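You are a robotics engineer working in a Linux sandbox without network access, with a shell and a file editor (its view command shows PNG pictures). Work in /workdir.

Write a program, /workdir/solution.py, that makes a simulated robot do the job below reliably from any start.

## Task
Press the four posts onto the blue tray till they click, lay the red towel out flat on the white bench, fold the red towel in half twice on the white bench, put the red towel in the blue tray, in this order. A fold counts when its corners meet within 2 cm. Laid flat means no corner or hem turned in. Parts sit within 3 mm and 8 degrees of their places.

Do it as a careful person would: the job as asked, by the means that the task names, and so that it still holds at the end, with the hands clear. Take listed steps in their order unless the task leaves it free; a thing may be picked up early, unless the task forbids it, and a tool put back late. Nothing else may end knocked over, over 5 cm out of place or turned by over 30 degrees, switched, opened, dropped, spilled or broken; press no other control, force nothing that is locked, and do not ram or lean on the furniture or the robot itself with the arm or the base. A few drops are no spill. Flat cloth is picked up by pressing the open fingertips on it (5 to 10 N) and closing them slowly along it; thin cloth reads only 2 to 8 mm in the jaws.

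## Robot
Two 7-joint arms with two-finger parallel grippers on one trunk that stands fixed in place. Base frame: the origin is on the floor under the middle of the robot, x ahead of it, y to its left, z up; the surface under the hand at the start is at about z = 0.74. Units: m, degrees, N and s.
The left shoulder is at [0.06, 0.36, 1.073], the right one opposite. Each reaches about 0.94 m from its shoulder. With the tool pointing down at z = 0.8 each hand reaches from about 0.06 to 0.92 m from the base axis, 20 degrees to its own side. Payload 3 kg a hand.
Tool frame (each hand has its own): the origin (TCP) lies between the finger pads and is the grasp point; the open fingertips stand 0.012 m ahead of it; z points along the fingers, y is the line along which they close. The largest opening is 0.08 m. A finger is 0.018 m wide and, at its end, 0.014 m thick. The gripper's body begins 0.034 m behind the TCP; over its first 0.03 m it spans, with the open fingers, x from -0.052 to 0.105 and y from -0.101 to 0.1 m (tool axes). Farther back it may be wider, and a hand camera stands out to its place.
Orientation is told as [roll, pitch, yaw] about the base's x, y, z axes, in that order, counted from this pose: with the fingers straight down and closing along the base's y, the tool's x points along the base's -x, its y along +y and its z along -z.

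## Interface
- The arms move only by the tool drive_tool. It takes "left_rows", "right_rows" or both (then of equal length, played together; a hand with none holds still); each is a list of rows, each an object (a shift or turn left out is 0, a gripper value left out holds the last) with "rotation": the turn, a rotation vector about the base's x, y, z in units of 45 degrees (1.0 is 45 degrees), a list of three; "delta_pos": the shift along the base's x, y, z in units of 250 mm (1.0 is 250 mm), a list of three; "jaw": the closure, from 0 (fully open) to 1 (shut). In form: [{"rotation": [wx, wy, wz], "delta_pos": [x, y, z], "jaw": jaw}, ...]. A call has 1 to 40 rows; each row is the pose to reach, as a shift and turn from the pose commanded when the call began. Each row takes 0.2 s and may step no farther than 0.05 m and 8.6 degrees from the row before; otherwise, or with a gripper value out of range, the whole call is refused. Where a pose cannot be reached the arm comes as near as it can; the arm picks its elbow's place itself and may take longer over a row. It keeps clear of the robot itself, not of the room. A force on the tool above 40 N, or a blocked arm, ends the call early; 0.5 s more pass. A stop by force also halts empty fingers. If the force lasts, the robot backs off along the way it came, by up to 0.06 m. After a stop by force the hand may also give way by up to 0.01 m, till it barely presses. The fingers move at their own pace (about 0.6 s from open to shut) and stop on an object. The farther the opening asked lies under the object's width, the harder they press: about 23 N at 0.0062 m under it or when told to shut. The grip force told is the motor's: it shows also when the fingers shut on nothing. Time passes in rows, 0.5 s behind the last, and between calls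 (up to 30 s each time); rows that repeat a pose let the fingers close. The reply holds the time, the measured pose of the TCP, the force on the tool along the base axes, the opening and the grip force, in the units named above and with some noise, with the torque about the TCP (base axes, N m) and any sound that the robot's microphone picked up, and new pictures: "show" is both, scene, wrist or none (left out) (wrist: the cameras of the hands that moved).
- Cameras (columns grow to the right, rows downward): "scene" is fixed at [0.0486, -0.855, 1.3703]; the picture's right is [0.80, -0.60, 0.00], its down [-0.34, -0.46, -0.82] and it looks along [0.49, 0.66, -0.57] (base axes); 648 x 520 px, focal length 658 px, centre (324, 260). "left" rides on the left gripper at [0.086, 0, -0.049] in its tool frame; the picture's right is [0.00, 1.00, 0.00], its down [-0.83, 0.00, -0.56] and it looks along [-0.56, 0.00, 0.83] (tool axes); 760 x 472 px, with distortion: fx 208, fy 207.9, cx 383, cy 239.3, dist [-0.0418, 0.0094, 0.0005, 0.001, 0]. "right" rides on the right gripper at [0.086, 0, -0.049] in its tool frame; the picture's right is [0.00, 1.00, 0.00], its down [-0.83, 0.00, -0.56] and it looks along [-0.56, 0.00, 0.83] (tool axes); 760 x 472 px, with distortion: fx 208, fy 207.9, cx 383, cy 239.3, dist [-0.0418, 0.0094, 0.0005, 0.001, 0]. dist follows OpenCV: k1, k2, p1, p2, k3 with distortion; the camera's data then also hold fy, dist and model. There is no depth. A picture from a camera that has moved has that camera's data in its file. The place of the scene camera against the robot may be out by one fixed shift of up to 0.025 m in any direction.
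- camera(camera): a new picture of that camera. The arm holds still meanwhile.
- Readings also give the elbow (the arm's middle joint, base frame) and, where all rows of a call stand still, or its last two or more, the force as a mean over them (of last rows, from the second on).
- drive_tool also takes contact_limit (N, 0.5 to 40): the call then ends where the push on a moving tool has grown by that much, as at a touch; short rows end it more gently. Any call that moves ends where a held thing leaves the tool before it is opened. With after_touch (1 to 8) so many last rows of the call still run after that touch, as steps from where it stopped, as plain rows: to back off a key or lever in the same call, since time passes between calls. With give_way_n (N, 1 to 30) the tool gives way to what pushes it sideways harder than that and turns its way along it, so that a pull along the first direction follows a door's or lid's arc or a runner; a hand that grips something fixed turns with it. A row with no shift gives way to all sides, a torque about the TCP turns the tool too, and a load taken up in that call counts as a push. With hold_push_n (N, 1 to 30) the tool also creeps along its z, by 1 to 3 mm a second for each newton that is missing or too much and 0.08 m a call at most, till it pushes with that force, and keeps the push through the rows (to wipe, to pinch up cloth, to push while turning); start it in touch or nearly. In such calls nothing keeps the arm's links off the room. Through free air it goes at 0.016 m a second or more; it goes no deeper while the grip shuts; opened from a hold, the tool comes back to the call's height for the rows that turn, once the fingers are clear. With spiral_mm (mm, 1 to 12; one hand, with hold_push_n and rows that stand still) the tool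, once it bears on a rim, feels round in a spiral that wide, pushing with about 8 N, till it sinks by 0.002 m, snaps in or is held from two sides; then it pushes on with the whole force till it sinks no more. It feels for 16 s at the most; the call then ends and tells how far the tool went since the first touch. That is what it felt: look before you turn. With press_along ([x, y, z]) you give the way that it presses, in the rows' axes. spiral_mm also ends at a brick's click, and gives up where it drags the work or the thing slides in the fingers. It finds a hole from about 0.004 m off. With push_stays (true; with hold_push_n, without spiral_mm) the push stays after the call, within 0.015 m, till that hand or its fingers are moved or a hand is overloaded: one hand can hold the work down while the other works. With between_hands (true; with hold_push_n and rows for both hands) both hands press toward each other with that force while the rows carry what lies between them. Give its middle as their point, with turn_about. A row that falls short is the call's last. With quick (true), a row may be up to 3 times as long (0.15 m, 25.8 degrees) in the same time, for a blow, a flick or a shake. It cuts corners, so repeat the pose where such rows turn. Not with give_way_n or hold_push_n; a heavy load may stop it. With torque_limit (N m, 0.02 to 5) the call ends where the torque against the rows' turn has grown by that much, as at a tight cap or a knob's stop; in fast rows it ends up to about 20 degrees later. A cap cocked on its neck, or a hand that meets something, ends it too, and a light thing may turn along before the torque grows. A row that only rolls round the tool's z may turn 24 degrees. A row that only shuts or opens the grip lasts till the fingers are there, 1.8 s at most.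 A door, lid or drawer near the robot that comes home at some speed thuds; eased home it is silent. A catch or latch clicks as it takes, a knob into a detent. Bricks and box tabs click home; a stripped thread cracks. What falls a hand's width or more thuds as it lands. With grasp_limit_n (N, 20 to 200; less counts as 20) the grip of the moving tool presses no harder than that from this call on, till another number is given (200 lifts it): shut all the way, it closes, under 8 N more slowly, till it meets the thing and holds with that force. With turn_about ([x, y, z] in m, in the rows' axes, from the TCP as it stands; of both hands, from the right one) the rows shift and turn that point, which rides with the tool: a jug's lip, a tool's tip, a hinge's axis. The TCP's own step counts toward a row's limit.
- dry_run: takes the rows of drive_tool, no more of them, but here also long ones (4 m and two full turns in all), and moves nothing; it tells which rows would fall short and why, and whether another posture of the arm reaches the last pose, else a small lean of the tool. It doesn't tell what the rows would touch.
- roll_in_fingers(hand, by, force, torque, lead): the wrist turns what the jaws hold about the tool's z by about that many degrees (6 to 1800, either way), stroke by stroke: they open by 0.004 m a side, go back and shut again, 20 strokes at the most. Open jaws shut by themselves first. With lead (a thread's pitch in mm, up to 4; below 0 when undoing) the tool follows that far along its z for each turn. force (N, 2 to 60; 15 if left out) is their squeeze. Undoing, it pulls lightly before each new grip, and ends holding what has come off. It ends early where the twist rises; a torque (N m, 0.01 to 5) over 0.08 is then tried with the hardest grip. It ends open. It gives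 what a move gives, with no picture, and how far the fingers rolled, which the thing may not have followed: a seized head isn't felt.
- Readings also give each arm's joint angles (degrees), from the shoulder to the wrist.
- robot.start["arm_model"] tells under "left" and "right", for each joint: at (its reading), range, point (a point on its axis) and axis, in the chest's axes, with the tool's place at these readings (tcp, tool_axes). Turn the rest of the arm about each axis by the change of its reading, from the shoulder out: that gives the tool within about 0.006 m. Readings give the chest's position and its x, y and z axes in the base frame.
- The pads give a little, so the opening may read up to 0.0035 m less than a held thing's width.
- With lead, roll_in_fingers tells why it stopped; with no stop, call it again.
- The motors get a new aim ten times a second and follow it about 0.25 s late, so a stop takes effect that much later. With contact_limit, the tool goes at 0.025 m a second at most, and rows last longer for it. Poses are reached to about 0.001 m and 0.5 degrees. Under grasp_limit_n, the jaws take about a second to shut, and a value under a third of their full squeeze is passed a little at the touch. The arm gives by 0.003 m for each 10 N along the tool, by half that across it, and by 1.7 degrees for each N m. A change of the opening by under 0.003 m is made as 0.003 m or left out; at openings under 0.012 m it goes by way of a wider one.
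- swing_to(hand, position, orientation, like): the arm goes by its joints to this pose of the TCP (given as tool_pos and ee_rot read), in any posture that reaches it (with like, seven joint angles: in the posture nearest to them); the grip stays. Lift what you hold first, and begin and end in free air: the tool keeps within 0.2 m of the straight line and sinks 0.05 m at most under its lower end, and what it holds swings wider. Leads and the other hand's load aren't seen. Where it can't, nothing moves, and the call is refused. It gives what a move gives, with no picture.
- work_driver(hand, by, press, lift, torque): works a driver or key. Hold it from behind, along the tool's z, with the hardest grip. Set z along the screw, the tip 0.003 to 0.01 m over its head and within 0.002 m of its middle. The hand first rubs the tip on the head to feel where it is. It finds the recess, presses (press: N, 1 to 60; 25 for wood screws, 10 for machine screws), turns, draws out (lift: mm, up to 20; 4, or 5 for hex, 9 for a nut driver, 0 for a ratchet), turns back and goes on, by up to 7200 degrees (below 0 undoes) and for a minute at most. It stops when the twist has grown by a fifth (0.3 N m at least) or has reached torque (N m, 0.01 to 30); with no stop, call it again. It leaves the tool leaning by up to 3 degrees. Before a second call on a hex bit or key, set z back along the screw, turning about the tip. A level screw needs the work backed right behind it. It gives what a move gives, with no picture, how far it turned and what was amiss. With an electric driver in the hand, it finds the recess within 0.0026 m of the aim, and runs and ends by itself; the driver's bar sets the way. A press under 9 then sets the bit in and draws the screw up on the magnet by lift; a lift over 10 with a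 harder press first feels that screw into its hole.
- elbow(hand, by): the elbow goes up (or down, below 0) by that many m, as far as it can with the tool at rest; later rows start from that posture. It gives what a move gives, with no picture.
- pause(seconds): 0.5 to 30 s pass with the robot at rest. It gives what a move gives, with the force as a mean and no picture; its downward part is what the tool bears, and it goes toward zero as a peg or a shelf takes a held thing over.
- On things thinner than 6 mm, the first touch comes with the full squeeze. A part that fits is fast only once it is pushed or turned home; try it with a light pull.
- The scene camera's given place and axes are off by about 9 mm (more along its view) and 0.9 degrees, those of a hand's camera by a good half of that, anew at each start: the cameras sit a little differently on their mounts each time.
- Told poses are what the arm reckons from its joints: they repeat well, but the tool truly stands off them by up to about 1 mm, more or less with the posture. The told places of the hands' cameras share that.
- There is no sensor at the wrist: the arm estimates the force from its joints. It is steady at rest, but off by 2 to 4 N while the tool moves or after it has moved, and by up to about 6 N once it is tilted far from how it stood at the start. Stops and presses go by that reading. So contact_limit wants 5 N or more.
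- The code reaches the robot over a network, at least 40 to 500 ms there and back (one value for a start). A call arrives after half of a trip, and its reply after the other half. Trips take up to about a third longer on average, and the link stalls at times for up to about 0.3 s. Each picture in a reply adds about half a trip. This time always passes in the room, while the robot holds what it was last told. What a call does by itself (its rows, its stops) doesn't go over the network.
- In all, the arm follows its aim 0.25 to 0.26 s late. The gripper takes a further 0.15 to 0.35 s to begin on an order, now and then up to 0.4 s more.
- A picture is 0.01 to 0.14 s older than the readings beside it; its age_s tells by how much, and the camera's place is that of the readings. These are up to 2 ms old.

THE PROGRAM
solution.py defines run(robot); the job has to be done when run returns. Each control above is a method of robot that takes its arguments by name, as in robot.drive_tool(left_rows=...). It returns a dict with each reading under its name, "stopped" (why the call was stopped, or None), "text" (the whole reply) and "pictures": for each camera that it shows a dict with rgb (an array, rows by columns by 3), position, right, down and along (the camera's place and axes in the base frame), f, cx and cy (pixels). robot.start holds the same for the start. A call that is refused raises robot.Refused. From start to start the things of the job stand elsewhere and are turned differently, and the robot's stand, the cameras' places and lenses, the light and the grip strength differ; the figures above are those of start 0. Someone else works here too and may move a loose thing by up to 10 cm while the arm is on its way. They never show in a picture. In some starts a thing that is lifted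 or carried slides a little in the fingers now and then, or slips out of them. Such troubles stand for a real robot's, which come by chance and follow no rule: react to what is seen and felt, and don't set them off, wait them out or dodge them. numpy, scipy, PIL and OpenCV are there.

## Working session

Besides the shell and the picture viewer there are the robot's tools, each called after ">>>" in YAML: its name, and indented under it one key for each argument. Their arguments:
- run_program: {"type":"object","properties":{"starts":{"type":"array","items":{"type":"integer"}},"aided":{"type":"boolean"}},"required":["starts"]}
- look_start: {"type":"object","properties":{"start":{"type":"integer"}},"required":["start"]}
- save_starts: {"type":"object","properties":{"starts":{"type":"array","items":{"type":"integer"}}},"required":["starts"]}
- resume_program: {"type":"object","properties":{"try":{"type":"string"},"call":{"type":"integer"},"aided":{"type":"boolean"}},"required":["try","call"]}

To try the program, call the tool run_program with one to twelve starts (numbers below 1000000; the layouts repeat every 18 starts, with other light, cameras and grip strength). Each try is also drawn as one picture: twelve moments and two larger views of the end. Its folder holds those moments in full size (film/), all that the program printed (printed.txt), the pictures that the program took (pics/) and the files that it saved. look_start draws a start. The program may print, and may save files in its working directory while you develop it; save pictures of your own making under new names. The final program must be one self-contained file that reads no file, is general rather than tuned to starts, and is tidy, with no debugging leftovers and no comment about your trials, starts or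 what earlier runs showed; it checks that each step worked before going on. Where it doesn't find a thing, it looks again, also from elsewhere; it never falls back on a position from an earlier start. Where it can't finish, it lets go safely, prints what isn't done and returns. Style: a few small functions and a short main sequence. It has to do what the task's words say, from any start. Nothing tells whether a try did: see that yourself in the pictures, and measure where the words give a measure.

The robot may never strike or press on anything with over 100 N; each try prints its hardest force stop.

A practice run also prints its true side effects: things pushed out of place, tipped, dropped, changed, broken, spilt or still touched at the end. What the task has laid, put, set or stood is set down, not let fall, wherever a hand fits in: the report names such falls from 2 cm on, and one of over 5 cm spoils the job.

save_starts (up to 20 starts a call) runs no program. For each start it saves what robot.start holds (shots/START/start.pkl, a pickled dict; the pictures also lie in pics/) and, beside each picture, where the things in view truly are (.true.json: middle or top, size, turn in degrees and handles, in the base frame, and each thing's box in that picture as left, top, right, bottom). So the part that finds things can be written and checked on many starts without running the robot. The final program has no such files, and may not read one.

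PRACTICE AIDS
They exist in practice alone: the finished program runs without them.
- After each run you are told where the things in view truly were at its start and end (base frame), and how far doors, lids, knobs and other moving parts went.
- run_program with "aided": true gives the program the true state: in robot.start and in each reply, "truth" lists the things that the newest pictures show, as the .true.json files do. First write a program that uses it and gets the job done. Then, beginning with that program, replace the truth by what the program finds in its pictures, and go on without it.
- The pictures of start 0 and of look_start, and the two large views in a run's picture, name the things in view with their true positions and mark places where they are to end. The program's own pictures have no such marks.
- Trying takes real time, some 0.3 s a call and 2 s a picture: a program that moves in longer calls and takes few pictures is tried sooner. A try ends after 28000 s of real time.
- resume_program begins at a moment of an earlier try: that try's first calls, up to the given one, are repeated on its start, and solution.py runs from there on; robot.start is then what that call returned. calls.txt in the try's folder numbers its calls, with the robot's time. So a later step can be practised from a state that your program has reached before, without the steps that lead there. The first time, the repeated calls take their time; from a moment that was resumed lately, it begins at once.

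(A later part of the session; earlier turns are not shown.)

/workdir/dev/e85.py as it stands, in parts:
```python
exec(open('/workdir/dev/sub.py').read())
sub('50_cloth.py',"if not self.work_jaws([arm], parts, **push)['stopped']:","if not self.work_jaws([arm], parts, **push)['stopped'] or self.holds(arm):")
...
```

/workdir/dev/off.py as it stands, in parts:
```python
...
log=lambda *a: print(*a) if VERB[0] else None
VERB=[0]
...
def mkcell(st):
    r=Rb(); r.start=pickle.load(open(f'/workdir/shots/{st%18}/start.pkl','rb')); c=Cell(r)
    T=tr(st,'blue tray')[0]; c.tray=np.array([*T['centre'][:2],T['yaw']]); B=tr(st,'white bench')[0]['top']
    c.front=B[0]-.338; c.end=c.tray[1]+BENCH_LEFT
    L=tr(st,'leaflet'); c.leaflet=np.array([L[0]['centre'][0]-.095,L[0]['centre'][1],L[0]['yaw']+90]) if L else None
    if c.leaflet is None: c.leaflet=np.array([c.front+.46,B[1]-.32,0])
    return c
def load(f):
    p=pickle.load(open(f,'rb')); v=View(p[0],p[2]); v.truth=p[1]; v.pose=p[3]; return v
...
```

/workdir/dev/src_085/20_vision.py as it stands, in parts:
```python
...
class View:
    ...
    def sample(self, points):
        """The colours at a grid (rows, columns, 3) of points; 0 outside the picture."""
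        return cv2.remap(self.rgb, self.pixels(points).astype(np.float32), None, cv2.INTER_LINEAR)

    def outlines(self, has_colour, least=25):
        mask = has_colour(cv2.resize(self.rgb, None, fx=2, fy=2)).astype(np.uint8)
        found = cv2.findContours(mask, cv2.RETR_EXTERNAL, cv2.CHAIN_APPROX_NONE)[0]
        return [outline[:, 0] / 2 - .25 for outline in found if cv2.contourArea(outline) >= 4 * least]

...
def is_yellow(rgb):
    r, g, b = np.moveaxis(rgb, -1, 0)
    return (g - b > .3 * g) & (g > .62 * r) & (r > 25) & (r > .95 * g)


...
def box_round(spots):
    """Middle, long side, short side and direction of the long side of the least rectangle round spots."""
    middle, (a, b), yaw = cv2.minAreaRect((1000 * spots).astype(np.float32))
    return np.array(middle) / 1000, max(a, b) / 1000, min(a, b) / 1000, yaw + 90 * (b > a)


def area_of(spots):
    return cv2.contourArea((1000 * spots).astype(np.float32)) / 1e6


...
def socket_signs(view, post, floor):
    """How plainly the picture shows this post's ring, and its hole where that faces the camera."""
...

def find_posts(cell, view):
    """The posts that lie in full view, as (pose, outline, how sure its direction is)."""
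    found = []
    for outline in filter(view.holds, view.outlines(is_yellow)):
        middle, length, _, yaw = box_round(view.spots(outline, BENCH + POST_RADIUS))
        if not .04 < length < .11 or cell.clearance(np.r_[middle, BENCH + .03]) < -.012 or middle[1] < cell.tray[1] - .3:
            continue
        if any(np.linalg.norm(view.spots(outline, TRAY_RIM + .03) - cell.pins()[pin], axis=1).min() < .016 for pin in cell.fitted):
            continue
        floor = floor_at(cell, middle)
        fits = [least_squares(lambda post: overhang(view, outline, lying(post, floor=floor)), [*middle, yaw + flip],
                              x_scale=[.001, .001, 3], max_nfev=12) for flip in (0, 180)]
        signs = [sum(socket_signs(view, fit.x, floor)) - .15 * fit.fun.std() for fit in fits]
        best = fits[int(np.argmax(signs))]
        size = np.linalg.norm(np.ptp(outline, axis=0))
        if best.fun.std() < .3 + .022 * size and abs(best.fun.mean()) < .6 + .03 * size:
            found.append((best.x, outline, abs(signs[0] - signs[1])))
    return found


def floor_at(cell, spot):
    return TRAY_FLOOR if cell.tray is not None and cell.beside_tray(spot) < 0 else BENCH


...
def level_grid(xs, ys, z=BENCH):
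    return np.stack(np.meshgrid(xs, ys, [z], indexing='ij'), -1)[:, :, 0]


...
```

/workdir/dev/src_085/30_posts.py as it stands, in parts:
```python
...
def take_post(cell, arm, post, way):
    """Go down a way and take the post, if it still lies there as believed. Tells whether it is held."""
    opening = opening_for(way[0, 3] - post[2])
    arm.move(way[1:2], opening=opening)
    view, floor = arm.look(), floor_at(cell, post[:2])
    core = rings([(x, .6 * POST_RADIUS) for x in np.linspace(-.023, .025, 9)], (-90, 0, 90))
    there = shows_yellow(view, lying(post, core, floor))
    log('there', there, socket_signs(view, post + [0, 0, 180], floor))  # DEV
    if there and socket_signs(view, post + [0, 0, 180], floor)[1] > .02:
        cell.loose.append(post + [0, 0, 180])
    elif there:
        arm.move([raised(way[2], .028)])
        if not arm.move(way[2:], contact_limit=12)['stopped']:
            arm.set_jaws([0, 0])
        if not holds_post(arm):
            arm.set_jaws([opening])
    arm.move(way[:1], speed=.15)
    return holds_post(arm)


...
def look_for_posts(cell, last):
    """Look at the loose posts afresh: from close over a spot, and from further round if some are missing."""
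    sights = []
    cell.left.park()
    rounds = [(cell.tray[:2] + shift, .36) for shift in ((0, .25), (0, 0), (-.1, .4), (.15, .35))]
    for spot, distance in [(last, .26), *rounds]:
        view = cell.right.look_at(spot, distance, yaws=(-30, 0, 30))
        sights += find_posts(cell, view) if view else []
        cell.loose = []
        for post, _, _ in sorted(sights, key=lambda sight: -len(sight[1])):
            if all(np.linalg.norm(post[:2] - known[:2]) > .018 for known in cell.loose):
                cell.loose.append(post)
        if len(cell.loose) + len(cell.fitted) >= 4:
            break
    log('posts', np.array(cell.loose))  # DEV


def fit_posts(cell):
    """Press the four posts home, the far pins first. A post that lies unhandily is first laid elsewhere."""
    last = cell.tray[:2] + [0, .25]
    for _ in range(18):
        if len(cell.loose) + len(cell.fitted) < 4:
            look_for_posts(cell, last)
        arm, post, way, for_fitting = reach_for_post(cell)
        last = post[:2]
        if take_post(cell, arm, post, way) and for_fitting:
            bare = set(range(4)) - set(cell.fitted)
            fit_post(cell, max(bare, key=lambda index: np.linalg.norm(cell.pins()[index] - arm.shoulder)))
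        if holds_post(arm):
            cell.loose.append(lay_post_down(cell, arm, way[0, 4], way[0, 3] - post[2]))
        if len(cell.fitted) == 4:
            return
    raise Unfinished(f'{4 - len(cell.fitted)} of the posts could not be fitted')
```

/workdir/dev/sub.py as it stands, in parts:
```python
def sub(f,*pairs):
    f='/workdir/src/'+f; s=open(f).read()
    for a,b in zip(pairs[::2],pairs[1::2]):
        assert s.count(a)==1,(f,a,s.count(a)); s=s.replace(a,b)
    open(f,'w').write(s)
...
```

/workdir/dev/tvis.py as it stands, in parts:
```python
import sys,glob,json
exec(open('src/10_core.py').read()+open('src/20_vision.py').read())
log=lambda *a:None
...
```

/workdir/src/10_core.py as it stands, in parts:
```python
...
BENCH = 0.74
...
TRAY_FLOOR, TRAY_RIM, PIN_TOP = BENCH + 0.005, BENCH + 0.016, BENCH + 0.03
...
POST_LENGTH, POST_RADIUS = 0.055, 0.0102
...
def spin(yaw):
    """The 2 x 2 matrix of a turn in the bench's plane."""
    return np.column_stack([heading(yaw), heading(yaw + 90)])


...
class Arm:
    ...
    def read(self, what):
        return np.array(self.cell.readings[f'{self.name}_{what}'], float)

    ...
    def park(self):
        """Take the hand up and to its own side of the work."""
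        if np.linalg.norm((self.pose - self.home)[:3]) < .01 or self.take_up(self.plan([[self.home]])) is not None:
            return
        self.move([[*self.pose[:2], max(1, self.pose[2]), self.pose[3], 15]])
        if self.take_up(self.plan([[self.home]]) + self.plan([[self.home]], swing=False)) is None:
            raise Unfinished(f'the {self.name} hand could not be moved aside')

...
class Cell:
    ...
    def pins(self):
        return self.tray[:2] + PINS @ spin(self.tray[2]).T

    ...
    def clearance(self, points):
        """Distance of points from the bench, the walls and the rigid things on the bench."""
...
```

```bash
cd /workdir; cat dev/off.py dev/sub.py dev/sm.py; cat dev/tC2.py; cat dev/tA3.py; ls runs | tail -20
```

```text
import glob,json,sys
exec(''.join(open(f).read() for f in sorted(glob.glob('/workdir/src/[1-8]*.py'))))
np.set_printoptions(precision=4,suppress=True,linewidth=200)
log=lambda *a: print(*a) if VERB[0] else None
VERB=[0]
def tr(st,name):
    for c in ('scene','right','left'):
        T=[t for t in json.load(open(f'/workdir/shots/{st%18}/pics/000_{c}.true.json'))['things'] if t['name']==name]
        if T: return T
class Rb: pass
def mkcell(st):
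    r=Rb(); r.start=pickle.load(open(f'/workdir/shots/{st%18}/start.pkl','rb')); c=Cell(r)
    T=tr(st,'blue tray')[0]; c.tray=np.array([*T['centre'][:2],T['yaw']]); B=tr(st,'white bench')[0]['top']
    c.front=B[0]-.338; c.end=c.tray[1]+BENCH_LEFT
    L=tr(st,'leaflet'); c.leaflet=np.array([L[0]['centre'][0]-.095,L[0]['centre'][1],L[0]['yaw']+90]) if L else None
    if c.leaflet is None: c.leaflet=np.array([c.front+.46,B[1]-.32,0])
    return c
def load(f):
    p=pickle.load(open(f,'rb')); v=View(p[0],p[2]); v.truth=p[1]; v.pose=p[3]; return v
def why(arm,ways,opening=.04,n=3):
    ways=np.array([[w[0],*w] for w in ways],float); W=np.repeat(ways,len(POSTURES),0); seeds=np.tile(POSTURES,(len(ways),1))
    seeds[:,0]-=arm.side*bearing((W[:,0,:2]-arm.shoulder).T)
    q,alive=arm.inverse(W[:,0],seeds,rounds=20); P=densify(W,.04,12); out=[]; worst=np.zeros(len(W)); wi=[None]*len(W)
    for k in range(P.shape[1]):
        if not alive.any(): break
        idx=np.where(alive)[0]; q[idx],ok=arm.inverse(P[idx,k],q[idx]); d=arm.discomfort(q[idx],opening,alone=True)
        for i,o,dd in zip(idx,ok,d):
            c,r=arm.spheres(q[i][None],opening); g=(arm.cell.clearance(c)-r)[0]
            info=(k,P.shape[1],P[i,k].round(2).tolist(),q[i].round().tolist(),'reach' if not o else 'gap %d %.3f'%(g.argmin(),g.min()))
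            if not o or np.isinf(dd): alive[i]=False; out.append(info)
            elif dd>worst[i]: worst[i]=dd; wi[i]=info
    print(arm.name,'alive',alive.sum())
    for o in sorted(out,key=lambda o:-o[0])[:3*n:3]: print('   dies',o)
    for i in sorted(np.where(alive)[0],key=lambda i:worst[i])[:1]: print('   best',worst[i].round(2),wi[i])
import sys; sys.path.insert(0,'/workdir/dev'); from mont import mont
def truthc(v):
    for t in v.truth or []:
        if t['name']=='red towel': return np.array(t['own_corners'])
def rect(v,mid,half,px,z=.742):
    half=np.zeros(2)+half
    im=v.sample(level_grid(mid[0]-np.arange(-half[0],half[0],px),mid[1]-np.arange(-half[1],half[1],px),z))
    im=np.ascontiguousarray(np.clip(im*200/max(np.percentile(im,85),1),0,255).astype(np.uint8)[...,::-1])
    return im,(lambda p: tuple(int(round(a)) for a in ((np.array(mid[:2])-np.array(p[:2])+half)/px)[::-1]))
def marks(im,to,v):
    c=truthc(v)
    if c is not None:
        for k,p in enumerate(c):
            u=to(v.spots(v.pixels(p),.742)[0]); cv2.circle(im,u,3,(0,255,0),1); cv2.putText(im,str(k),(u[0]+4,u[1]+4),0,.45,(255,0,0),1)
def fingers(im,to,x,y,yaw,op):
    for s in (-1,1):
        P=[to(np.array([x,y])+spin(yaw)@[a,s*b]) for a,b in ((-.009,op/2),(.009,op/2),(.009,op/2+.014),(-.009,op/2+.014))]
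        cv2.polylines(im,[np.array(P)],True,(255,0,0),1)
def save(ims,cols,w,h,labels=None): cv2.imwrite('/workdir/v/a.png',mont(ims,cols,w,h,labels))
def sub(f,*pairs):
    f='/workdir/src/'+f; s=open(f).read()
    for a,b in zip(pairs[::2],pairs[1::2]):
        assert s.count(a)==1,(f,a,s.count(a)); s=s.replace(a,b)
    open(f,'w').write(s)
def cut(f,a,b,new):
    f='/workdir/src/'+f; s=open(f).read(); i=s.index(a); j=s.index(b,i) if b else len(s)
    open(f,'w').write(s[:i]+new+s[j:])
import sys,glob,re,ast,itertools,numpy as np
for d in sorted(glob.glob('/workdir/runs/%s_*'%sys.argv[1])):
    if len(sys.argv)>2 and d.split('start')[1] not in sys.argv[2:]: continue
    L=open(d+'/log.txt').read().split('\n'); out=[]; last=None; n=0; stage=0
    def g():
        c=last; dd=lambda i,j,k=2:int(1000*np.linalg.norm((c[i]-c[j])[:k]))
        return dd
    for l in L:
        if ' TOWEL ' in l:
            m=re.search(r'(\[\[.*\]\]) (\S+)',l); last=np.array(ast.literal_eval(m.group(1))); op=m.group(2)
            if stage==0 and 'seen' in l: out.append(op[1:])
        w=l.split()
        if 'FAULTS' in l: out.append('F%s'%w[-1])
        if 'PINCH' in l and re.search(r'0\.000\d?[,\]]|\b0\.0[,\]]|0\.0[2-7]',l): out.append('miss')
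        if 'SLID' in l: out.append('sl')
        if 'STAGE' in l:
            s=w[2]
            if s=='flat': dd=g(); out.append('\n   flat@%s %s z%s'%(w[0],[dd(0,1),dd(1,2),dd(2,3),dd(3,0)],(1000*(last[:,2]-.74)).round().astype(int).tolist())); stage=1
            elif s=='fold1': dd=g(); out.append('F1@%s %s 03:%d/%d 12:%d/%d'%(w[0],w[3],dd(0,3),dd(0,3,3),dd(1,2),dd(1,2,3))); stage=1 if w[3]=='True' else 0
            elif s in('fold2','done'): dd=g(); out.append('\n   %s@%s %s %s max3d %d'%(s,w[0],w[3],[dd(i,j) for i,j in itertools.combinations(range(4),2)],max(dd(i,j,3) for i,j in itertools.combinations(range(4),2)))); stage=0 if w[3]=='False' else 1
            else: out.append('%s@%s'%(s,w[0]))
    print(d.split('/')[-1],' '.join(out))
import sys,glob,re,ast,itertools,numpy as np
np.set_printoptions(suppress=True,linewidth=200)
def tr(l): m=re.search(r'(\[\[.*\]\]) (\S+)',l); return np.array(ast.literal_eval(m.group(1)))
for k in '12':
  rows=[]
  for d in sorted(glob.glob('/workdir/runs/06[15]_*')+glob.glob('/workdir/runs/08[045]_*')):
    L=open(d+'/log.txt').read().split('\n')
    for i,l in enumerate(L):
        if 'STAGE fold'+k not in l or 'RECT' not in L[i-1] or 'seen' not in L[i-2]: continue
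        c=tr(L[i-2]); dd=lambda i,j:int(1000*np.linalg.norm((c[i]-c[j])[:2]))
        e=max(dd(0,3),dd(1,2)) if k=='1' else max(dd(i,j) for i,j in itertools.combinations(range(4),2))
        m=re.search(r'RECT (\[.*?\]) (\S+) (\[.*\])',L[i-1]); f=lambda s:(1000*np.array(ast.literal_eval(s))).round().astype(int)
        rows.append((e,d.split('/')[-1],L[i-3].split()[2:4],f(m.group(1)),round(float(m.group(2)),2),f(m.group(3))))
  print('fold',k)
  for r in sorted(rows,key=lambda r:r[0]): print(*r)
import sys,glob,re,ast,numpy as np
np.set_printoptions(suppress=True,linewidth=200)
def tr(l): m=re.search(r'(\[\[.*\]\]) (\S+)',l); return np.array(ast.literal_eval(m.group(1)))
pats=sys.argv[2:] or ['06[15]']
for d in sorted(sum([glob.glob('/workdir/runs/%s_*'%p) for p in pats],[])):
    L=open(d+'/log.txt').read().split('\n')
    for i,l in enumerate(L):
        if 'STAGE fold'+sys.argv[1] not in l: continue
        seg=L[:i]; k=[j for j,x in enumerate(seg) if 'TOWEL taken' in x]
        if not k: continue
        k=k[-1]; pre=[x for x in seg[:k] if 'TOWEL seen' in x][-1]; pin=[x for x in seg[:k] if 'PINCH' in x][-1]
        st={'pre':tr(pre)}
        for x in seg[k:]:
            if ' TOWEL ' in x: st[x.split()[2]]=tr(x)
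        if 'seen' not in st: continue
        mv=np.linalg.norm((st['seen']-st['pre'])[:,:2],axis=1)
        if sys.argv[1]=='2':
            car=[0,3] if mv[[0,3]].sum()>mv[[1,2]].sum() else [1,2]; rest=[j for j in range(4) if j not in car]
            car=sorted(car,key=lambda j:-st['pre'][j,2]); rest=[{0:1,1:0,2:3,3:2}[j] for j in car]
            u=(st['pre'][rest].mean(0)-st['pre'][car].mean(0))[:2]; u/=np.linalg.norm(u); v=np.array([-u[1],u[0]])
            mid=np.array(ast.literal_eval(re.search(r'(\[[^\]]*\])',[x for x in seg[k:] if re.search(r' t \S+ left',x)][0]).group(1)))[:2]
            mid2=np.array(ast.literal_eval(re.search(r'(\[[^\]]*\])',[x for x in seg[k:] if re.search(r' t \S+ right',x)][0]).group(1)))[:2]
            v*=np.sign((st['pre'][:,:2].mean(0)-(mid+mid2)/2)@v); R=np.c_[u,v]
            openarm='L' if abs((mid-st['pre'][:,:2].mean(0))@v)<.06 else 'R'
            print(d.split('/')[-1],pin.split('PINCH')[1],'open',openarm,'dir',round(np.degrees(np.arctan2(u[1],u[0]))), [x.split('BELOW')[1][:70] for x in seg[k:] if 'BELOW' in x and (('left' in x)==(openarm=='L'))])
            for s,c in st.items():
                f=lambda a,b:(1000*(c[a]-c[b])[:2]@R).round().astype(int)
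                print('   %9s'%s,'car top-bot',f(car[0],car[1]),'rest top-bot',f(rest[0],rest[1]),*(['| carT-restT',f(car[0],rest[0]),'carB-restB',f(car[1],rest[1])] if s not in('pre','taken') else []),'z',(1000*(c[car+rest,2]-.74)).round().astype(int)) if s in('pre','landed','seen') else 0
080_start6
080_start7
080_start8
080_start9
081_start9
082_start7
083_start1
084_start1
085_start54
085_start57
085_start58
085_start60
085_start61
085_start62
085_start64
085_start65
085_start66
085_start67
085_start68
085_start69
```

```bash
cd /workdir; cat > dev/e1.py <<'EOF'
exec(open('/workdir/dev/sub.py').read())
sub('20_vision.py',
"""def find_posts(cell, view):
    \"\"\"The posts that lie in full view, as (pose, outline, how sure its direction is).\"\"\"
    found = []
    for outline in filter(view.holds, view.outlines(is_yellow)):
        middle, length, _, yaw = box_round(view.spots(outline, BENCH + POST_RADIUS))
        if not .04 < length < .11 or cell.clearance(np.r_[middle, BENCH + .03]) < -.012 or middle[1] < cell.tray[1] - .3:
            continue
        if any(np.linalg.norm(view.spots(outline, TRAY_RIM + .03) - cell.pins()[pin], axis=1).min() < .016 for pin in cell.fitted):
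            continue
        floor = floor_at(cell, middle)
""",
"""def yellow_patches(cell, view):
    \"\"\"The outlines that may be loose posts: yellow, in full view and on the bench.\"\"\"
    for outline in filter(view.holds, view.outlines(is_yellow)):
        middle = box_round(view.spots(outline, BENCH + POST_RADIUS))[0]
        fitted = any(np.linalg.norm(view.spots(outline, TRAY_RIM + .03) - cell.pins()[pin], axis=1).min() < .016 for pin in cell.fitted)
        if not fitted and cell.clearance(np.r_[middle, BENCH + .03]) > -.012 and middle[1] > cell.tray[1] - .3:
            yield outline


def find_posts(cell, view):
    \"\"\"The posts that lie by themselves, as (pose, outline, how sure its direction is).\"\"\"
    found = []
    for outline in yellow_patches(cell, view):
        middle, length, _, yaw = box_round(view.spots(outline, BENCH + POST_RADIUS))
        if not .04 < length < .11:
            continue
        floor = floor_at(cell, middle)
""",
"""def floor_at(cell, spot):""",
"""def find_bunched_posts(cell, view):
    \"\"\"The poses of posts that touch each other: their shape is taken out of each large patch of yellow while it fits.\"\"\"
    found, steps, yaws = [], np.arange(-110, 111) * .001, range(0, 180, 5)
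    offsets = level_grid(steps[74:-74], steps[74:-74])[..., :2]
    beyond = [(np.abs(offsets @ spin(yaw)) - [POST_LENGTH / 2 - .002, POST_RADIUS - .001]).max(-1) for yaw in yaws]
    shapes = [((out < 0) / (out < 0).sum() - .3 * (np.abs(out - .005) < .002) / (np.abs(out - .005) < .002).sum()) for out in beyond]
    for outline in yellow_patches(cell, view):
        spots = view.spots(outline, BENCH + POST_RADIUS)
        middle = box_round(spots)[0]
        if not .0018 < area_of(spots) < .007:
            continue
        floor = floor_at(cell, middle)
        grid = level_grid(middle[0] + steps, middle[1] + steps, floor + POST_RADIUS)
        yellow = is_yellow(view.sample(grid)).astype(np.float32)
        for _ in range(4):
            match = np.array([cv2.matchTemplate(yellow, shape.astype(np.float32), cv2.TM_CCORR) for shape in shapes])
            turn, row, column = np.unravel_index(match.argmax(), match.shape)
            log('bunched', match.max())  # DEV
            if match.max() < .72:
                break
            yellow[row:row + len(offsets), column:column + len(offsets)][beyond[turn] < 0] = 0
            posts = [np.array([*(grid[row, column, :2] - offsets[0, 0]), yaws[turn] + flip]) for flip in (0, 180)]
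            found.append(max(posts, key=lambda post: sum(socket_signs(view, post, floor))))
    return found


def floor_at(cell, spot):""")
sub('30_posts.py',
"""    log('there', there, socket_signs(view, post + [0, 0, 180], floor))  # DEV
    if there and socket_signs(view, post + [0, 0, 180], floor)[1] > .02:
""",
"""    signs, flipped = socket_signs(view, post, floor), socket_signs(view, post + [0, 0, 180], floor)
    log('there', there, signs, flipped)  # DEV
    if there and flipped[1] > .02 and sum(flipped) > sum(signs):
""",
"""    sights = []
    cell.left.park()""","""    sights, bunched = [], []
    cell.left.park()""",
"""        sights += find_posts(cell, view) if view else []
        cell.loose = []
        for post, _, _ in sorted(sights, key=lambda sight: -len(sight[1])):
            if all(np.linalg.norm(post[:2] - known[:2]) > .018 for known in cell.loose):
                cell.loose.append(post)
""",
"""        if view:
            sights += find_posts(cell, view)
            bunched += find_bunched_posts(cell, view)
        cell.loose = []
        for post in [post for post, _, _ in sorted(sights, key=lambda sight: -len(sight[1]))] + bunched:
            if all(np.linalg.norm(post[:2] - known[:2]) > .018 for known in cell.loose):
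                cell.loose.append(post)
""",
"for _ in range(18):\n        if len(cell.loose)","for _ in range(26):\n        if len(cell.loose)")
EOF
python3 dev/e1.py; cat > dev/tD1.py <<'EOF'
exec(open('/workdir/dev/off.py').read())
VERB[0]=1
cell=mkcell(57)
for n in (12,13,15,51,53,43):
    v=load('/workdir/runs/085_start57/p%03d_right.pkl'%n)
    t=time.time(); r=find_bunched_posts(cell,v); print(n,np.array(r),time.time()-t,[np.round(p[0],3) for p in find_posts(cell,v)])
    print('  truth',[(np.round(t['centre'][:2],4),t.get('yaw')) for t in v.truth if 'post' in t['name']])
EOF
python3 dev/tD1.py
```

```text
bunched 0.96312845
bunched 0.9720055
bunched 0.24253145
12 [[  0.4485  -0.0374 345.    ]
 [  0.4335  -0.0734 230.    ]] 0.0998685359954834 [array([  0.613,  -0.064, 122.272]), array([  0.508,   0.057, 246.202])]
  truth [(array([ 0.449, -0.037]), 77.0), (array([ 0.436, -0.072]), -42.0), (array([ 0.613, -0.063]), -57.0), (array([0.508, 0.057]), 66.0)]
bunched 0.96103346
bunched 0.97517514
bunched 0.24678963
13 [[  0.4491  -0.0384 345.    ]
 [  0.4331  -0.0734 225.    ]] 0.08255505561828613 [array([  0.613,  -0.064, 122.017]), array([  0.508,   0.057, 246.002])]
  truth [(array([ 0.449, -0.037]), 77.0), (array([ 0.436, -0.072]), -42.0), (array([ 0.613, -0.063]), -57.0), (array([0.508, 0.057]), 66.0)]
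bunched 0.93374664
bunched 0.93296087
bunched 0.38331708
15 [[  0.4332  -0.0754 225.    ]
 [  0.4502  -0.0384 345.    ]] 0.08524084091186523 [array([  0.614,  -0.065, 122.748]), array([  0.508,   0.056, 246.797])]
  truth [(array([ 0.449, -0.037]), 77.0), (array([ 0.436, -0.072]), -42.0), (array([ 0.613, -0.063]), -57.0), (array([0.508, 0.057]), 66.0)]
bunched 0.9559446
bunched 0.80332804
bunched 0.12567283
bunched 0.9627095
bunched 0.9791086
bunched 0.24869192
51 [[  0.6653  -0.3859 305.    ]
 [  0.6883  -0.4229 305.    ]
 [  0.4502  -0.0385 345.    ]
 [  0.4342  -0.0735 230.    ]] 0.14655518531799316 [array([  0.622,  -0.15 , 325.125])]
  truth [(array([ 0.449, -0.037]), 77.0), (array([ 0.436, -0.072]), -42.0), (array([ 0.604, -0.137]), 130.0), (array([ 0.65, -0.36]), -68.0)]
bunched 0.939415
bunched 0.9367318
bunched 0.35382998
53 [[  0.4336  -0.075  230.    ]
 [  0.4506  -0.038  345.    ]] 0.08749604225158691 []
  truth [(array([ 0.449, -0.037]), 77.0), (array([ 0.436, -0.072]), -42.0), (array([ 0.604, -0.137]), 130.0), (array([ 0.65, -0.36]), -68.0)]
bunched 0.9565747
bunched 0.95013964
bunched 0.2410923
43 [[  0.6536  -0.3914 280.    ]
 [  0.6626  -0.4444 280.    ]] 0.08111166954040527 []
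  truth [(array([ 0.449, -0.037]), 77.0), (array([ 0.436, -0.072]), -42.0), (array([0.364, 0.097]), -89.0), (array([ 0.649, -0.362]), -68.0)]
```

```bash
cd /workdir; python3 dev/sm.py 085; for s in 54 58 60 61 64 65 66 67 68 69; do echo == $s; grep -B2 FAULTS runs/085_start$s/log.txt | grep -E 'RECT|FAULTS' | cut -c1-150; done
```

```text
085_start54 posts@259 .22 .4 .48 .88 .96 F0 
   flat@1014 [338, 495, 339, 501] z[13, 1, 13, 2] F1@1233 True 03:5/13 12:9/13 
   fold2@1431 True [16, 13, 4, 8, 21, 16] max3d 22 sl sl 
   done@1710 628.5 [13, 8, 4, 7, 17, 13] max3d 18
085_start57 
085_start58 posts@253 .24 miss .39 miss .58 .98 F0 
   flat@859 [347, 504, 350, 516] z[7, 8, 6, 1] F1@1152 True 03:38/45 12:51/52 
   fold2@1321 True [116, 45, 42, 149, 150, 6] max3d 150 sl sl sl 
   done@1631 592.1 [117, 41, 42, 144, 151, 11] max3d 151
085_start60 posts@327 .2 .41 miss miss .85 F4 .88 F4 .91 F4 .9 F4 .0 F1 .0 F1 .93 F4 .92 F4 .91 F4 .9 F2 .93 F0 
   flat@2144 [305, 515, 306, 497] z[13, 1, 1, 19] F1@2338 True 03:33/37 12:13/13 
   fold2@2563 True [108, 97, 174, 12, 255, 243] max3d 255 sl sl sl 
   done@2848 1122.0 [76, 64, 104, 12, 172, 160] max3d 172
085_start61 posts@266 .25 .47 .9 .98 F0 
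   flat@784 [351, 495, 352, 511] z[1, 1, 1, 4] F1@932 True 03:5/5 12:5/5 
   fold2@1142 True [8, 7, 6, 4, 4, 1] max3d 12 sl sl 
   done@1362 496.5 [15, 13, 10, 2, 5, 3] max3d 18
085_start62 
085_start64 posts@338 .2 .51 miss .58 .98 F0 
   flat@858 [348, 516, 352, 486] z[15, 1, 1, 11] F1@1003 True 03:6/16 12:4/4 
   fold2@1190 True [20, 24, 17, 4, 22, 24] max3d 30 sl sl 
   done@1409 561.4 [17, 19, 15, 2, 20, 22] max3d 26
085_start65 posts@266 .22 .28 .84 .24 .23 .42 .58 .97 F0 
   flat@1367 [342, 507, 345, 509] z[2, 16, 1, 3] F1@1660 True 03:14/14 12:10/12 
   fold2@1839 True [46, 39, 20, 11, 33, 31] max3d 46 sl sl 
   done@2066 739.7 [39, 33, 21, 10, 27, 27] max3d 40
085_start66 posts@275 .2 .38 .54 miss .91 F3 .92 F3 .99 F0 
   flat@1164 [338, 504, 347, 506] z[1, 13, 4, 1] F1@1331 True 03:15/16 12:20/25 
   fold2@1530 True [13, 7, 7, 8, 13, 5] max3d 17 sl sl 
   done@1790 673.9 [10, 10, 5, 10, 13, 8] max3d 18
085_start67 posts@309 .21 .38 .56 miss .92 F4 .94 F2 .98 F0 
   flat@1198 [347, 511, 343, 502] z[4, 2, 2, 1] F1@1389 True 03:6/8 12:5/6 
   fold2@1570 True [26, 6, 4, 29, 23, 6] max3d 29 sl sl 
   done@1793 692.8 [29, 6, 5, 26, 24, 3] max3d 31
085_start68 posts@259 .23 .35 .57 .94 F2 .95 F2 .95 F2 .96 F2 .96 F2 .95 F2 .95 F2 .96 F2 .96 F2 .95 F2 .95 F2 .95 F2 .95 F2 .96 F0 
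   flat@1234 [352, 505, 292, 509] z[1, 1, 1, 1] F1@1411 True 03:13/13 12:3/3 
   fold2@1606 False [302, 14, 6, 293, 297, 16] max3d 302 .29 .2 .37 .59 .89 miss .96 sl .96 .96 F3 .96 F2 .96 F2 .97 F0 
   flat@2693 [343, 500, 352, 499] z[1, 18, 8, 1] F1@2834 True 03:5/5 12:12/15 sl 
   fold2@3073 True [2, 8, 6, 10, 8, 2] max3d 16 sl
085_start69 posts@235 .23 miss .47 .58 .38 .37 .53 .36 .33 .58 .87 .98 F1 .98 F0 
   flat@1967 [348, 510, 357, 511] z[3, 13, 1, 5] F1@2134 True 03:5/5 12:10/11 sl 
   fold2@2382 True [5, 10, 6, 10, 10, 10] max3d 11 sl sl 
   done@2627 869.8 [5, 11, 5, 10, 10, 12] max3d 14
== 54
1014 RECT [0.3425, 0.5119, 0.3474, 0.4888] 0.986 [0.0, 0.0082, 0.004, 0.005]
1014 FAULTS 0 0
== 58
 859 RECT [0.3541, 0.5067, 0.3475, 0.5043] 1.0019 [0.0052, 0.0057, 0.0, 0.0]
 859 FAULTS 0 0
== 60
 736 RECT [0.297, 0.4817, 0.3148, 0.5031] 0.8837 [0.0025, 0.0005, 0.0139, 0.0]
 736 FAULTS 0 4
 878 RECT [0.3142, 0.4885, 0.3146, 0.5046] 0.9036 [0.0063, 0.0, 0.0064, 0.0]
 878 FAULTS 1 4
1058 RECT [0.3148, 0.5018, 0.3221, 0.504] 0.92 [0.0, 0.0032, 0.0007, 0.0046]
1058 FAULTS 2 4
1188 RECT [0.3153, 0.5002, 0.3187, 0.5006] 0.9107 [0.0001, 0.003, 0.0002, 0.0045]
1188 FAULTS 3 4
1340 RECT [0.3569, 0.5092, 0.3509, 0.5059] 1.0247 [0.0037, 0.017, 0.005, 0.0007]
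1340 FAULTS 4 1
1380 RECT [0.3549, 0.5078, 0.3493, 0.5053] 1.022 [0.0038, 0.0176, 0.0045, 0.0]
1380 FAULTS 5 1
1563 RECT [0.3258, 0.508, 0.3249, 0.51] 0.9484 [0.0043, 0.0009, 0.0012, 0.0022]
1563 FAULTS 6 4
1684 RECT [0.3233, 0.5075, 0.3222, 0.5065] 0.9442 [0.001, 0.0, 0.0, 0.0016]
1684 FAULTS 7 4
1846 RECT [0.3191, 0.5111, 0.312, 0.5095] 0.9216 [0.0, 0.0117, 0.0032, 0.0]
1846 FAULTS 8 4
1968 RECT [0.3309, 0.5124, 0.3146, 0.4909] 0.9171 [0.0, 0.0121, 0.0015, 0.0]
1968 FAULTS 9 2
2144 RECT [0.3286, 0.5084, 0.3216, 0.5102] 0.9478 [0.005, 0.0029, 0.0, 0.0023]
2144 FAULTS 10 0
== 61
 784 RECT [0.3502, 0.5085, 0.3517, 0.4918] 0.9918 [0.003, 0.0, 0.0059, 0.0048]
 784 FAULTS 0 0
== 64
 858 RECT [0.3504, 0.4953, 0.3518, 0.5082] 1.002 [0.0025, 0.0029, 0.0, 0.0044]
 858 FAULTS 0 0
== 65
1367 RECT [0.3515, 0.5117, 0.3515, 0.4975] 1.0048 [0.0031, 0.005, 0.0065, 0.0039]
1367 FAULTS 0 0
== 66
 891 RECT [0.3529, 0.5052, 0.2977, 0.4579] 0.9365 [0.0072, 0.0043, 0.0039, 0.0004]
 891 FAULTS 0 3
 988 RECT [0.3546, 0.5017, 0.3081, 0.4664] 0.9447 [0.0007, 0.0049, 0.0132, 0.0038]
 988 FAULTS 1 3
1164 RECT [0.3533, 0.4999, 0.3515, 0.5001] 1.0131 [0.0027, 0.0002, 0.0053, 0.0045]
1164 FAULTS 2 0
== 67
 889 RECT [0.348, 0.481, 0.3442, 0.4815] 0.9564 [0.0038, 0.0007, 0.0096, 0.0037]
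 889 FAULTS 0 4
1019 RECT [0.3474, 0.4757, 0.3505, 0.5003] 0.9714 [0.0037, 0.0, 0.0066, 0.0036]
1019 FAULTS 1 2
1198 RECT [0.3534, 0.5043, 0.3427, 0.4976] 1.0072 [0.0065, 0.0013, 0.0086, 0.0]
1198 FAULTS 2 0
== 68
 770 RECT [0.302, 0.4909, 0.3553, 0.5094] 0.9656 [0.0037, 0.0017, 0.0028, 0.0046]
 770 FAULTS 0 2
 833 RECT [0.3113, 0.4967, 0.3558, 0.5093] 0.9785 [0.0022, 0.002, 0.003, 0.0041]
 833 FAULTS 1 2
 841 RECT [0.312, 0.4964, 0.3561, 0.5102] 0.9782 [0.0023, 0.002, 0.0036, 0.0048]
 841 FAULTS 2 2
 895 RECT [0.312, 0.4988, 0.3552, 0.51] 0.9825 [0.0008, 0.001, 0.0025, 0.0038]
 895 FAULTS 3 2
 907 RECT [0.3119, 0.4995, 0.3557, 0.5109] 0.9835 [0.0011, 0.0013, 0.0032, 0.0039]
 907 FAULTS 4 2
 966 RECT [0.3069, 0.4988, 0.3561, 0.5085] 0.9786 [0.0, 0.0011, 0.003, 0.0048]
 966 FAULTS 5 2
 973 RECT [0.3074, 0.4981, 0.3555, 0.5091] 0.9804 [0.0, 0.0008, 0.0022, 0.0045]
 973 FAULTS 6 2
1035 RECT [0.3095, 0.5008, 0.3554, 0.5119] 0.9864 [0.0003, 0.0012, 0.0021, 0.0045]
1035 FAULTS 7 2
1043 RECT [0.309, 0.5008, 0.3548, 0.5117] 0.9855 [0.0002, 0.0012, 0.003, 0.0042]
1043 FAULTS 8 2
1110 RECT [0.3105, 0.5004, 0.3549, 0.5117] 0.9843 [0.0009, 0.0035, 0.0028, 0.0043]
1110 FAULTS 9 2
1118 RECT [0.311, 0.5005, 0.355, 0.5112] 0.9853 [0.0009, 0.0041, 0.0017, 0.0041]
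1118 FAULTS 10 2
1178 RECT [0.3098, 0.5018, 0.3545, 0.5098] 0.9843 [0.0007, 0.0022, 0.0021, 0.0036]
1178 FAULTS 11 2
1185 RECT [0.3095, 0.5024, 0.3546, 0.5101] 0.9841 [0.0002, 0.0028, 0.0022, 0.0036]
1185 FAULTS 12 2
1234 RECT [0.3119, 0.5013, 0.3548, 0.5103] 0.986 [0.0009, 0.0015, 0.0031, 0.0039]
1234 FAULTS 13 0
2521 RECT [0.3539, 0.4841, 0.3394, 0.5067] 0.9914 [0.0, 0.0054, 0.0, 0.0217]
2521 FAULTS 0 3
2623 RECT [0.3502, 0.4844, 0.34, 0.5027] 0.9926 [0.0, 0.001, 0.0, 0.0017]
2623 FAULTS 1 2
2630 RECT [0.3505, 0.4845, 0.3409, 0.5026] 0.9931 [0.0, 0.0008, 0.0, 0.0019]
2630 FAULTS 2 2
2693 RECT [0.3549, 0.4931, 0.3438, 0.5016] 1.0005 [0.0, 0.002, 0.0, 0.0012]
2693 FAULTS 3 0
== 69
1935 RECT [0.3527, 0.4941, 0.3509, 0.5049] 0.999 [0.0113, 0.0, 0.0, 0.0]
1935 FAULTS 0 1
1967 RECT [0.351, 0.4978, 0.3517, 0.5035] 1.0022 [0.0011, 0.0004, 0.0, 0.0]
1967 FAULTS 1 0
```

```bash
cd /workdir; python3 dev/tA3.py 2 085 084 080 | cut -c1-220; python3 dev/tC2.py | sed -n '/fold 2/,$p'
```

```text
080_start9  ['right', 'left'] [0.0042, 0.0105] open R dir -166 []
         pre car top-bot [14  2] rest top-bot [8 3] z [15  3  2  1]
        seen car top-bot [-158  159] rest top-bot [-103  161] | carT-restT [-45  11] carB-restB [ 9 13] z [4 1 1 5]
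084_start1  ['right', 'left'] [0.0036, 0.0043] open R dir 180 [' right [0.4753, 0.0858] [0.0061, -0.0005] 0.0045']
         pre car top-bot [6 1] rest top-bot [3 3] z [3 1 9 4]
      landed car top-bot [ 0 -6] rest top-bot [3 2] | carT-restT [-51 -13] carB-restB [-48  -5] z [19 14 11  4]
        seen car top-bot [ 7 -1] rest top-bot [3 3] | carT-restT [-1 -6] carB-restB [-5 -2] z [19 19  6  4]
085_start54  ['right', 'left'] [0.0034, 0.0036] open R dir 180 [' right [0.4719, 0.0731] [0.0096, 0.0009] 0.008']
         pre car top-bot [8 5] rest top-bot [ 3 -5] z [10  1 15  3]
      landed car top-bot [13  5] rest top-bot [5 0] | carT-restT [-36  -1] carB-restB [-44  -6] z [23  8  6  3]
        seen car top-bot [5 7] rest top-bot [4 2] | carT-restT [17  0] carB-restB [16 -5] z [ 8 15  2  1]
085_start58  ['right', 'left'] [0.0032, 0.0029] open L dir 165 [' left [0.4851, 0.3705] [-0.0007, -0.0145] 0.0031']
         pre car top-bot [ 30 -42] rest top-bot [ -5 -38] z [10  6 25  1]
      landed car top-bot [ -34 -130] rest top-bot [ -4 -30] | carT-restT [-75 -99] carB-restB [-45   1] z [ 9 17 21  1]
        seen car top-bot [ -67 -134] rest top-bot [  2 -42] | carT-restT [-74 -89] carB-restB [-6  3] z [ 9 10 18  1]
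085_start60  ['right', 'left'] [0.0027, 0.0032] open R dir -179 [' right [0.4864, 0.1102] [0.0003, -0.0257] 0.0016']
         pre car top-bot [-24  24] rest top-bot [10  9] z [16  1  3  2]
      landed car top-bot [153 162] rest top-bot [9 9] | carT-restT [-36   0] carB-restB [-180 -154] z [33  1  3  2]
        seen car top-bot [ 91 148] rest top-bot [11  5] | carT-restT [-108  -10] carB-restB [-189 -154] z [8 1 1 3]
085_start61  ['right', 'left'] [0.0038, 0.0038] open R dir 75 [' right [0.5168, 0.2147] [0.0005, 0.0131] 0.0019']
         pre car top-bot [-1  5] rest top-bot [-4  4] z [4 2 2 1]
      landed car top-bot [14 -3] rest top-bot [-3  2] | carT-restT [-56  -2] carB-restB [-74   4] z [25  7  7  1]
        seen car top-bot [5 4] rest top-bot [-2  4] | carT-restT [-1  0] carB-restB [-8  0] z [ 4 10  2  1]
085_start64  ['right', 'left'] [0.0038, 0.0022] open L dir 16 [' left [0.68, 0.2877] [-0.0062, 0.0039] 0.0025']
         pre car top-bot [ 4 -5] rest top-bot [0 4] z [16  1  3  1]
      landed car top-bot [ 1 -4] rest top-bot [0 4] | carT-restT [-55 -36] carB-restB [-55 -27] z [48 18  3  1]
        seen car top-bot [17  4] rest top-bot [1 4] | carT-restT [ 14 -21] carB-restB [ -2 -20] z [10 22  3  1]
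085_start65  ['right', 'left'] [0.0042, 0.0033] open L dir -10 [' left [0.7885, 0.1882] [-0.005, -0.0071] 0.0077']
         pre car top-bot [ -7 -12] rest top-bot [-10  -1] z [9 6 8 1]
      landed car top-bot [-5  1] rest top-bot [-11  -3] | carT-restT [-39 -34] carB-restB [-44 -38] z [13 16  7  1]
        seen car top-bot [20  4] rest top-bot [-10  -4] | carT-restT [ 41 -21] carB-restB [ 11 -29] z [4 7 7 1]
085_start66  ['right', 'left'] [0.0031, 0.0035] open R dir 180 [' right [0.4329, 0.0943] [0.0344, -0.0193] 0.0034']
         pre car top-bot [20 -6] rest top-bot [ 9 13] z [16  1 12 15]
      landed car top-bot [ 11 -13] rest top-bot [12 13] | carT-restT [-20 -20] carB-restB [-19   6] z [35 14  9 11]
        seen car top-bot [ 8 -2] rest top-bot [3 7] | carT-restT [10 -9] carB-restB [5 0] z [ 1 16  2  1]
085_start67  ['right', 'left'] [0.0032, 0.0046] open R dir 165 [' right [0.4128, 0.0545] [0.0084, -0.0008] 0.0009']
         pre car top-bot [-5  3] rest top-bot [-6  3] z [7 5 6 1]
      landed car top-bot [4 6] rest top-bot [-2  1] | carT-restT [-45   3] carB-restB [-52  -2] z [27  7  5  1]
        seen car top-bot [28  7] rest top-bot [-4  2] | carT-restT [5 4] carB-restB [-27   0] z [ 5 11  5  1]
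085_start68  ['right', 'left'] [0.0031, 0.0034] open R dir 75 [' right [0.5303, 0.2998] [0.0156, -0.005] 0.0034']
         pre car top-bot [-3  1] rest top-bot [-13   2] z [2 1 2 1]
      landed car top-bot [186 180] rest top-bot [-11   1] | carT-restT [-47   3] carB-restB [-244 -176] z [17  7  3  1]
        seen car top-bot [241 168] rest top-bot [-6  0] | carT-restT [  6 -15] carB-restB [-241 -182] z [20  7  5  1]
085_start68  ['right', 'left'] [0.0041, 0.0112] open R dir 87 [' right [0.4401, 0.2606] [0.0158, 0.0055] 0.0059']
         pre car top-bot [-4 -2] rest top-bot [ -2 -11] z [ 5  3  1 12]
      landed car top-bot [ 0 -3] rest top-bot [ -1 -12] | carT-restT [-42   1] carB-restB [-44  -8] z [13 21  1 11]
        seen car top-bot [-1 -6] rest top-bot [ -2 -10] | carT-restT [2 2] carB-restB [ 0 -2] z [13 15  1  8]
085_start69  ['right', 'left'] [0.0033, 0.0031] open L dir 179 [' left [0.5027, 0.1629] [0.0054, -0.0049] 0.0033']
         pre car top-bot [8 6] rest top-bot [5 2] z [16  9  3  2]
      landed car top-bot [-2  1] rest top-bot [5 1] | carT-restT [-50 -20] carB-restB [-43 -20] z [53 24  4  4]
        seen car top-bot [8 6] rest top-bot [6 0] | carT-restT [ 4 -4] carB-restB [  2 -10] z [7 8 3 2]
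fold 2
8 085_start61 ['45', 'left'] [177 256 178 247] 1.03 [5 0 1 2]
9 084_start1 ['15', 'left'] [182 251 181 257] 1.07 [2 2 1 2]
10 065_start19 ['65', 'left'] [185 255 178 259] 1.08 [0 3 0 0]
10 085_start68 ['132', 'left'] [185 258 185 250] 1.07 [1 3 2 5]
10 085_start69 ['70', 'left'] [184 252 170 252] 1.03 [11  2  0  6]
11 061_start31 ['122', 'left'] [178 255 181 266] 1.08 [1 2 4 3]
13 085_start66 ['57', 'left'] [170 252 182 254] 1.02 [6 3 7 8]
16 061_start33 ['46', 'left'] [178 258 179 264] 1.07 [0 7 0 1]
18 061_start24 ['69', 'left'] [190 257 176 252] 1.05 [14  2  3  1]
18 061_start34 ['81', 'left'] [186 252 180 263] 1.08 [0 9 0 0]
19 061_start21 ['50', 'left'] [182 261 183 255] 1.07 [4 1 4 2]
21 085_start54 ['51', 'left'] [178 254 185 256] 1.05 [ 5  3  3 12]
23 061_start28 ['101', 'left'] [178 254 177 267] 1.05 [5 0 6 1]
23 065_start46 ['67', 'left'] [188 256 174 263] 1.07 [13  2  0  4]
24 061_start25 ['53', 'left'] [182 253 173 245] 1.0 [12  2 10 10]
24 085_start64 ['50', 'left'] [184 256 180 256] 1.07 [13  2  0  2]
26 061_start22 ['46', 'left'] [181 253 184 251] 1.05 [ 2  1 18  2]
29 085_start67 ['61', 'left'] [176 252 189 260] 1.06 [0 7 1 4]
37 065_start47 ['66', 'left'] [196 273 159 264] 1.09 [ 0 24  4  2]
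46 085_start65 ['58', 'left'] [200 244 174 265] 1.08 [31  2  4  0]
47 061_start32 ['66', 'left'] [192 264 176 275] 1.11 [19  1  3 13]
67 061_start29 ['55', 'left'] [177 258 180 257] 1.05 [4 0 1 4]
84 065_start26 ['58', 'left'] [165 259 178 264] 0.99 [ 5  1  5 16]
92 065_start135 ['62', 'left'] [173 262 174 265] 1.05 [10  1  1  5]
150 085_start58 ['51', 'left'] [169 258 184 255] 0.99 [ 0  2 18 14]
227 080_start9 ['59', 'left'] [158 234 190 252] 0.98 [ 0  0  3 18]
255 085_start60 ['107', 'left'] [148 241 171 262] 1.19 [ 0  0 17  4]
282 065_start23 ['63', 'left'] [184 258 175 252] 1.13 [11 14  0 10]
302 085_start68 ['86', 'left'] [199 205 217 245] 1.17 [ 3 12 38  2]
```

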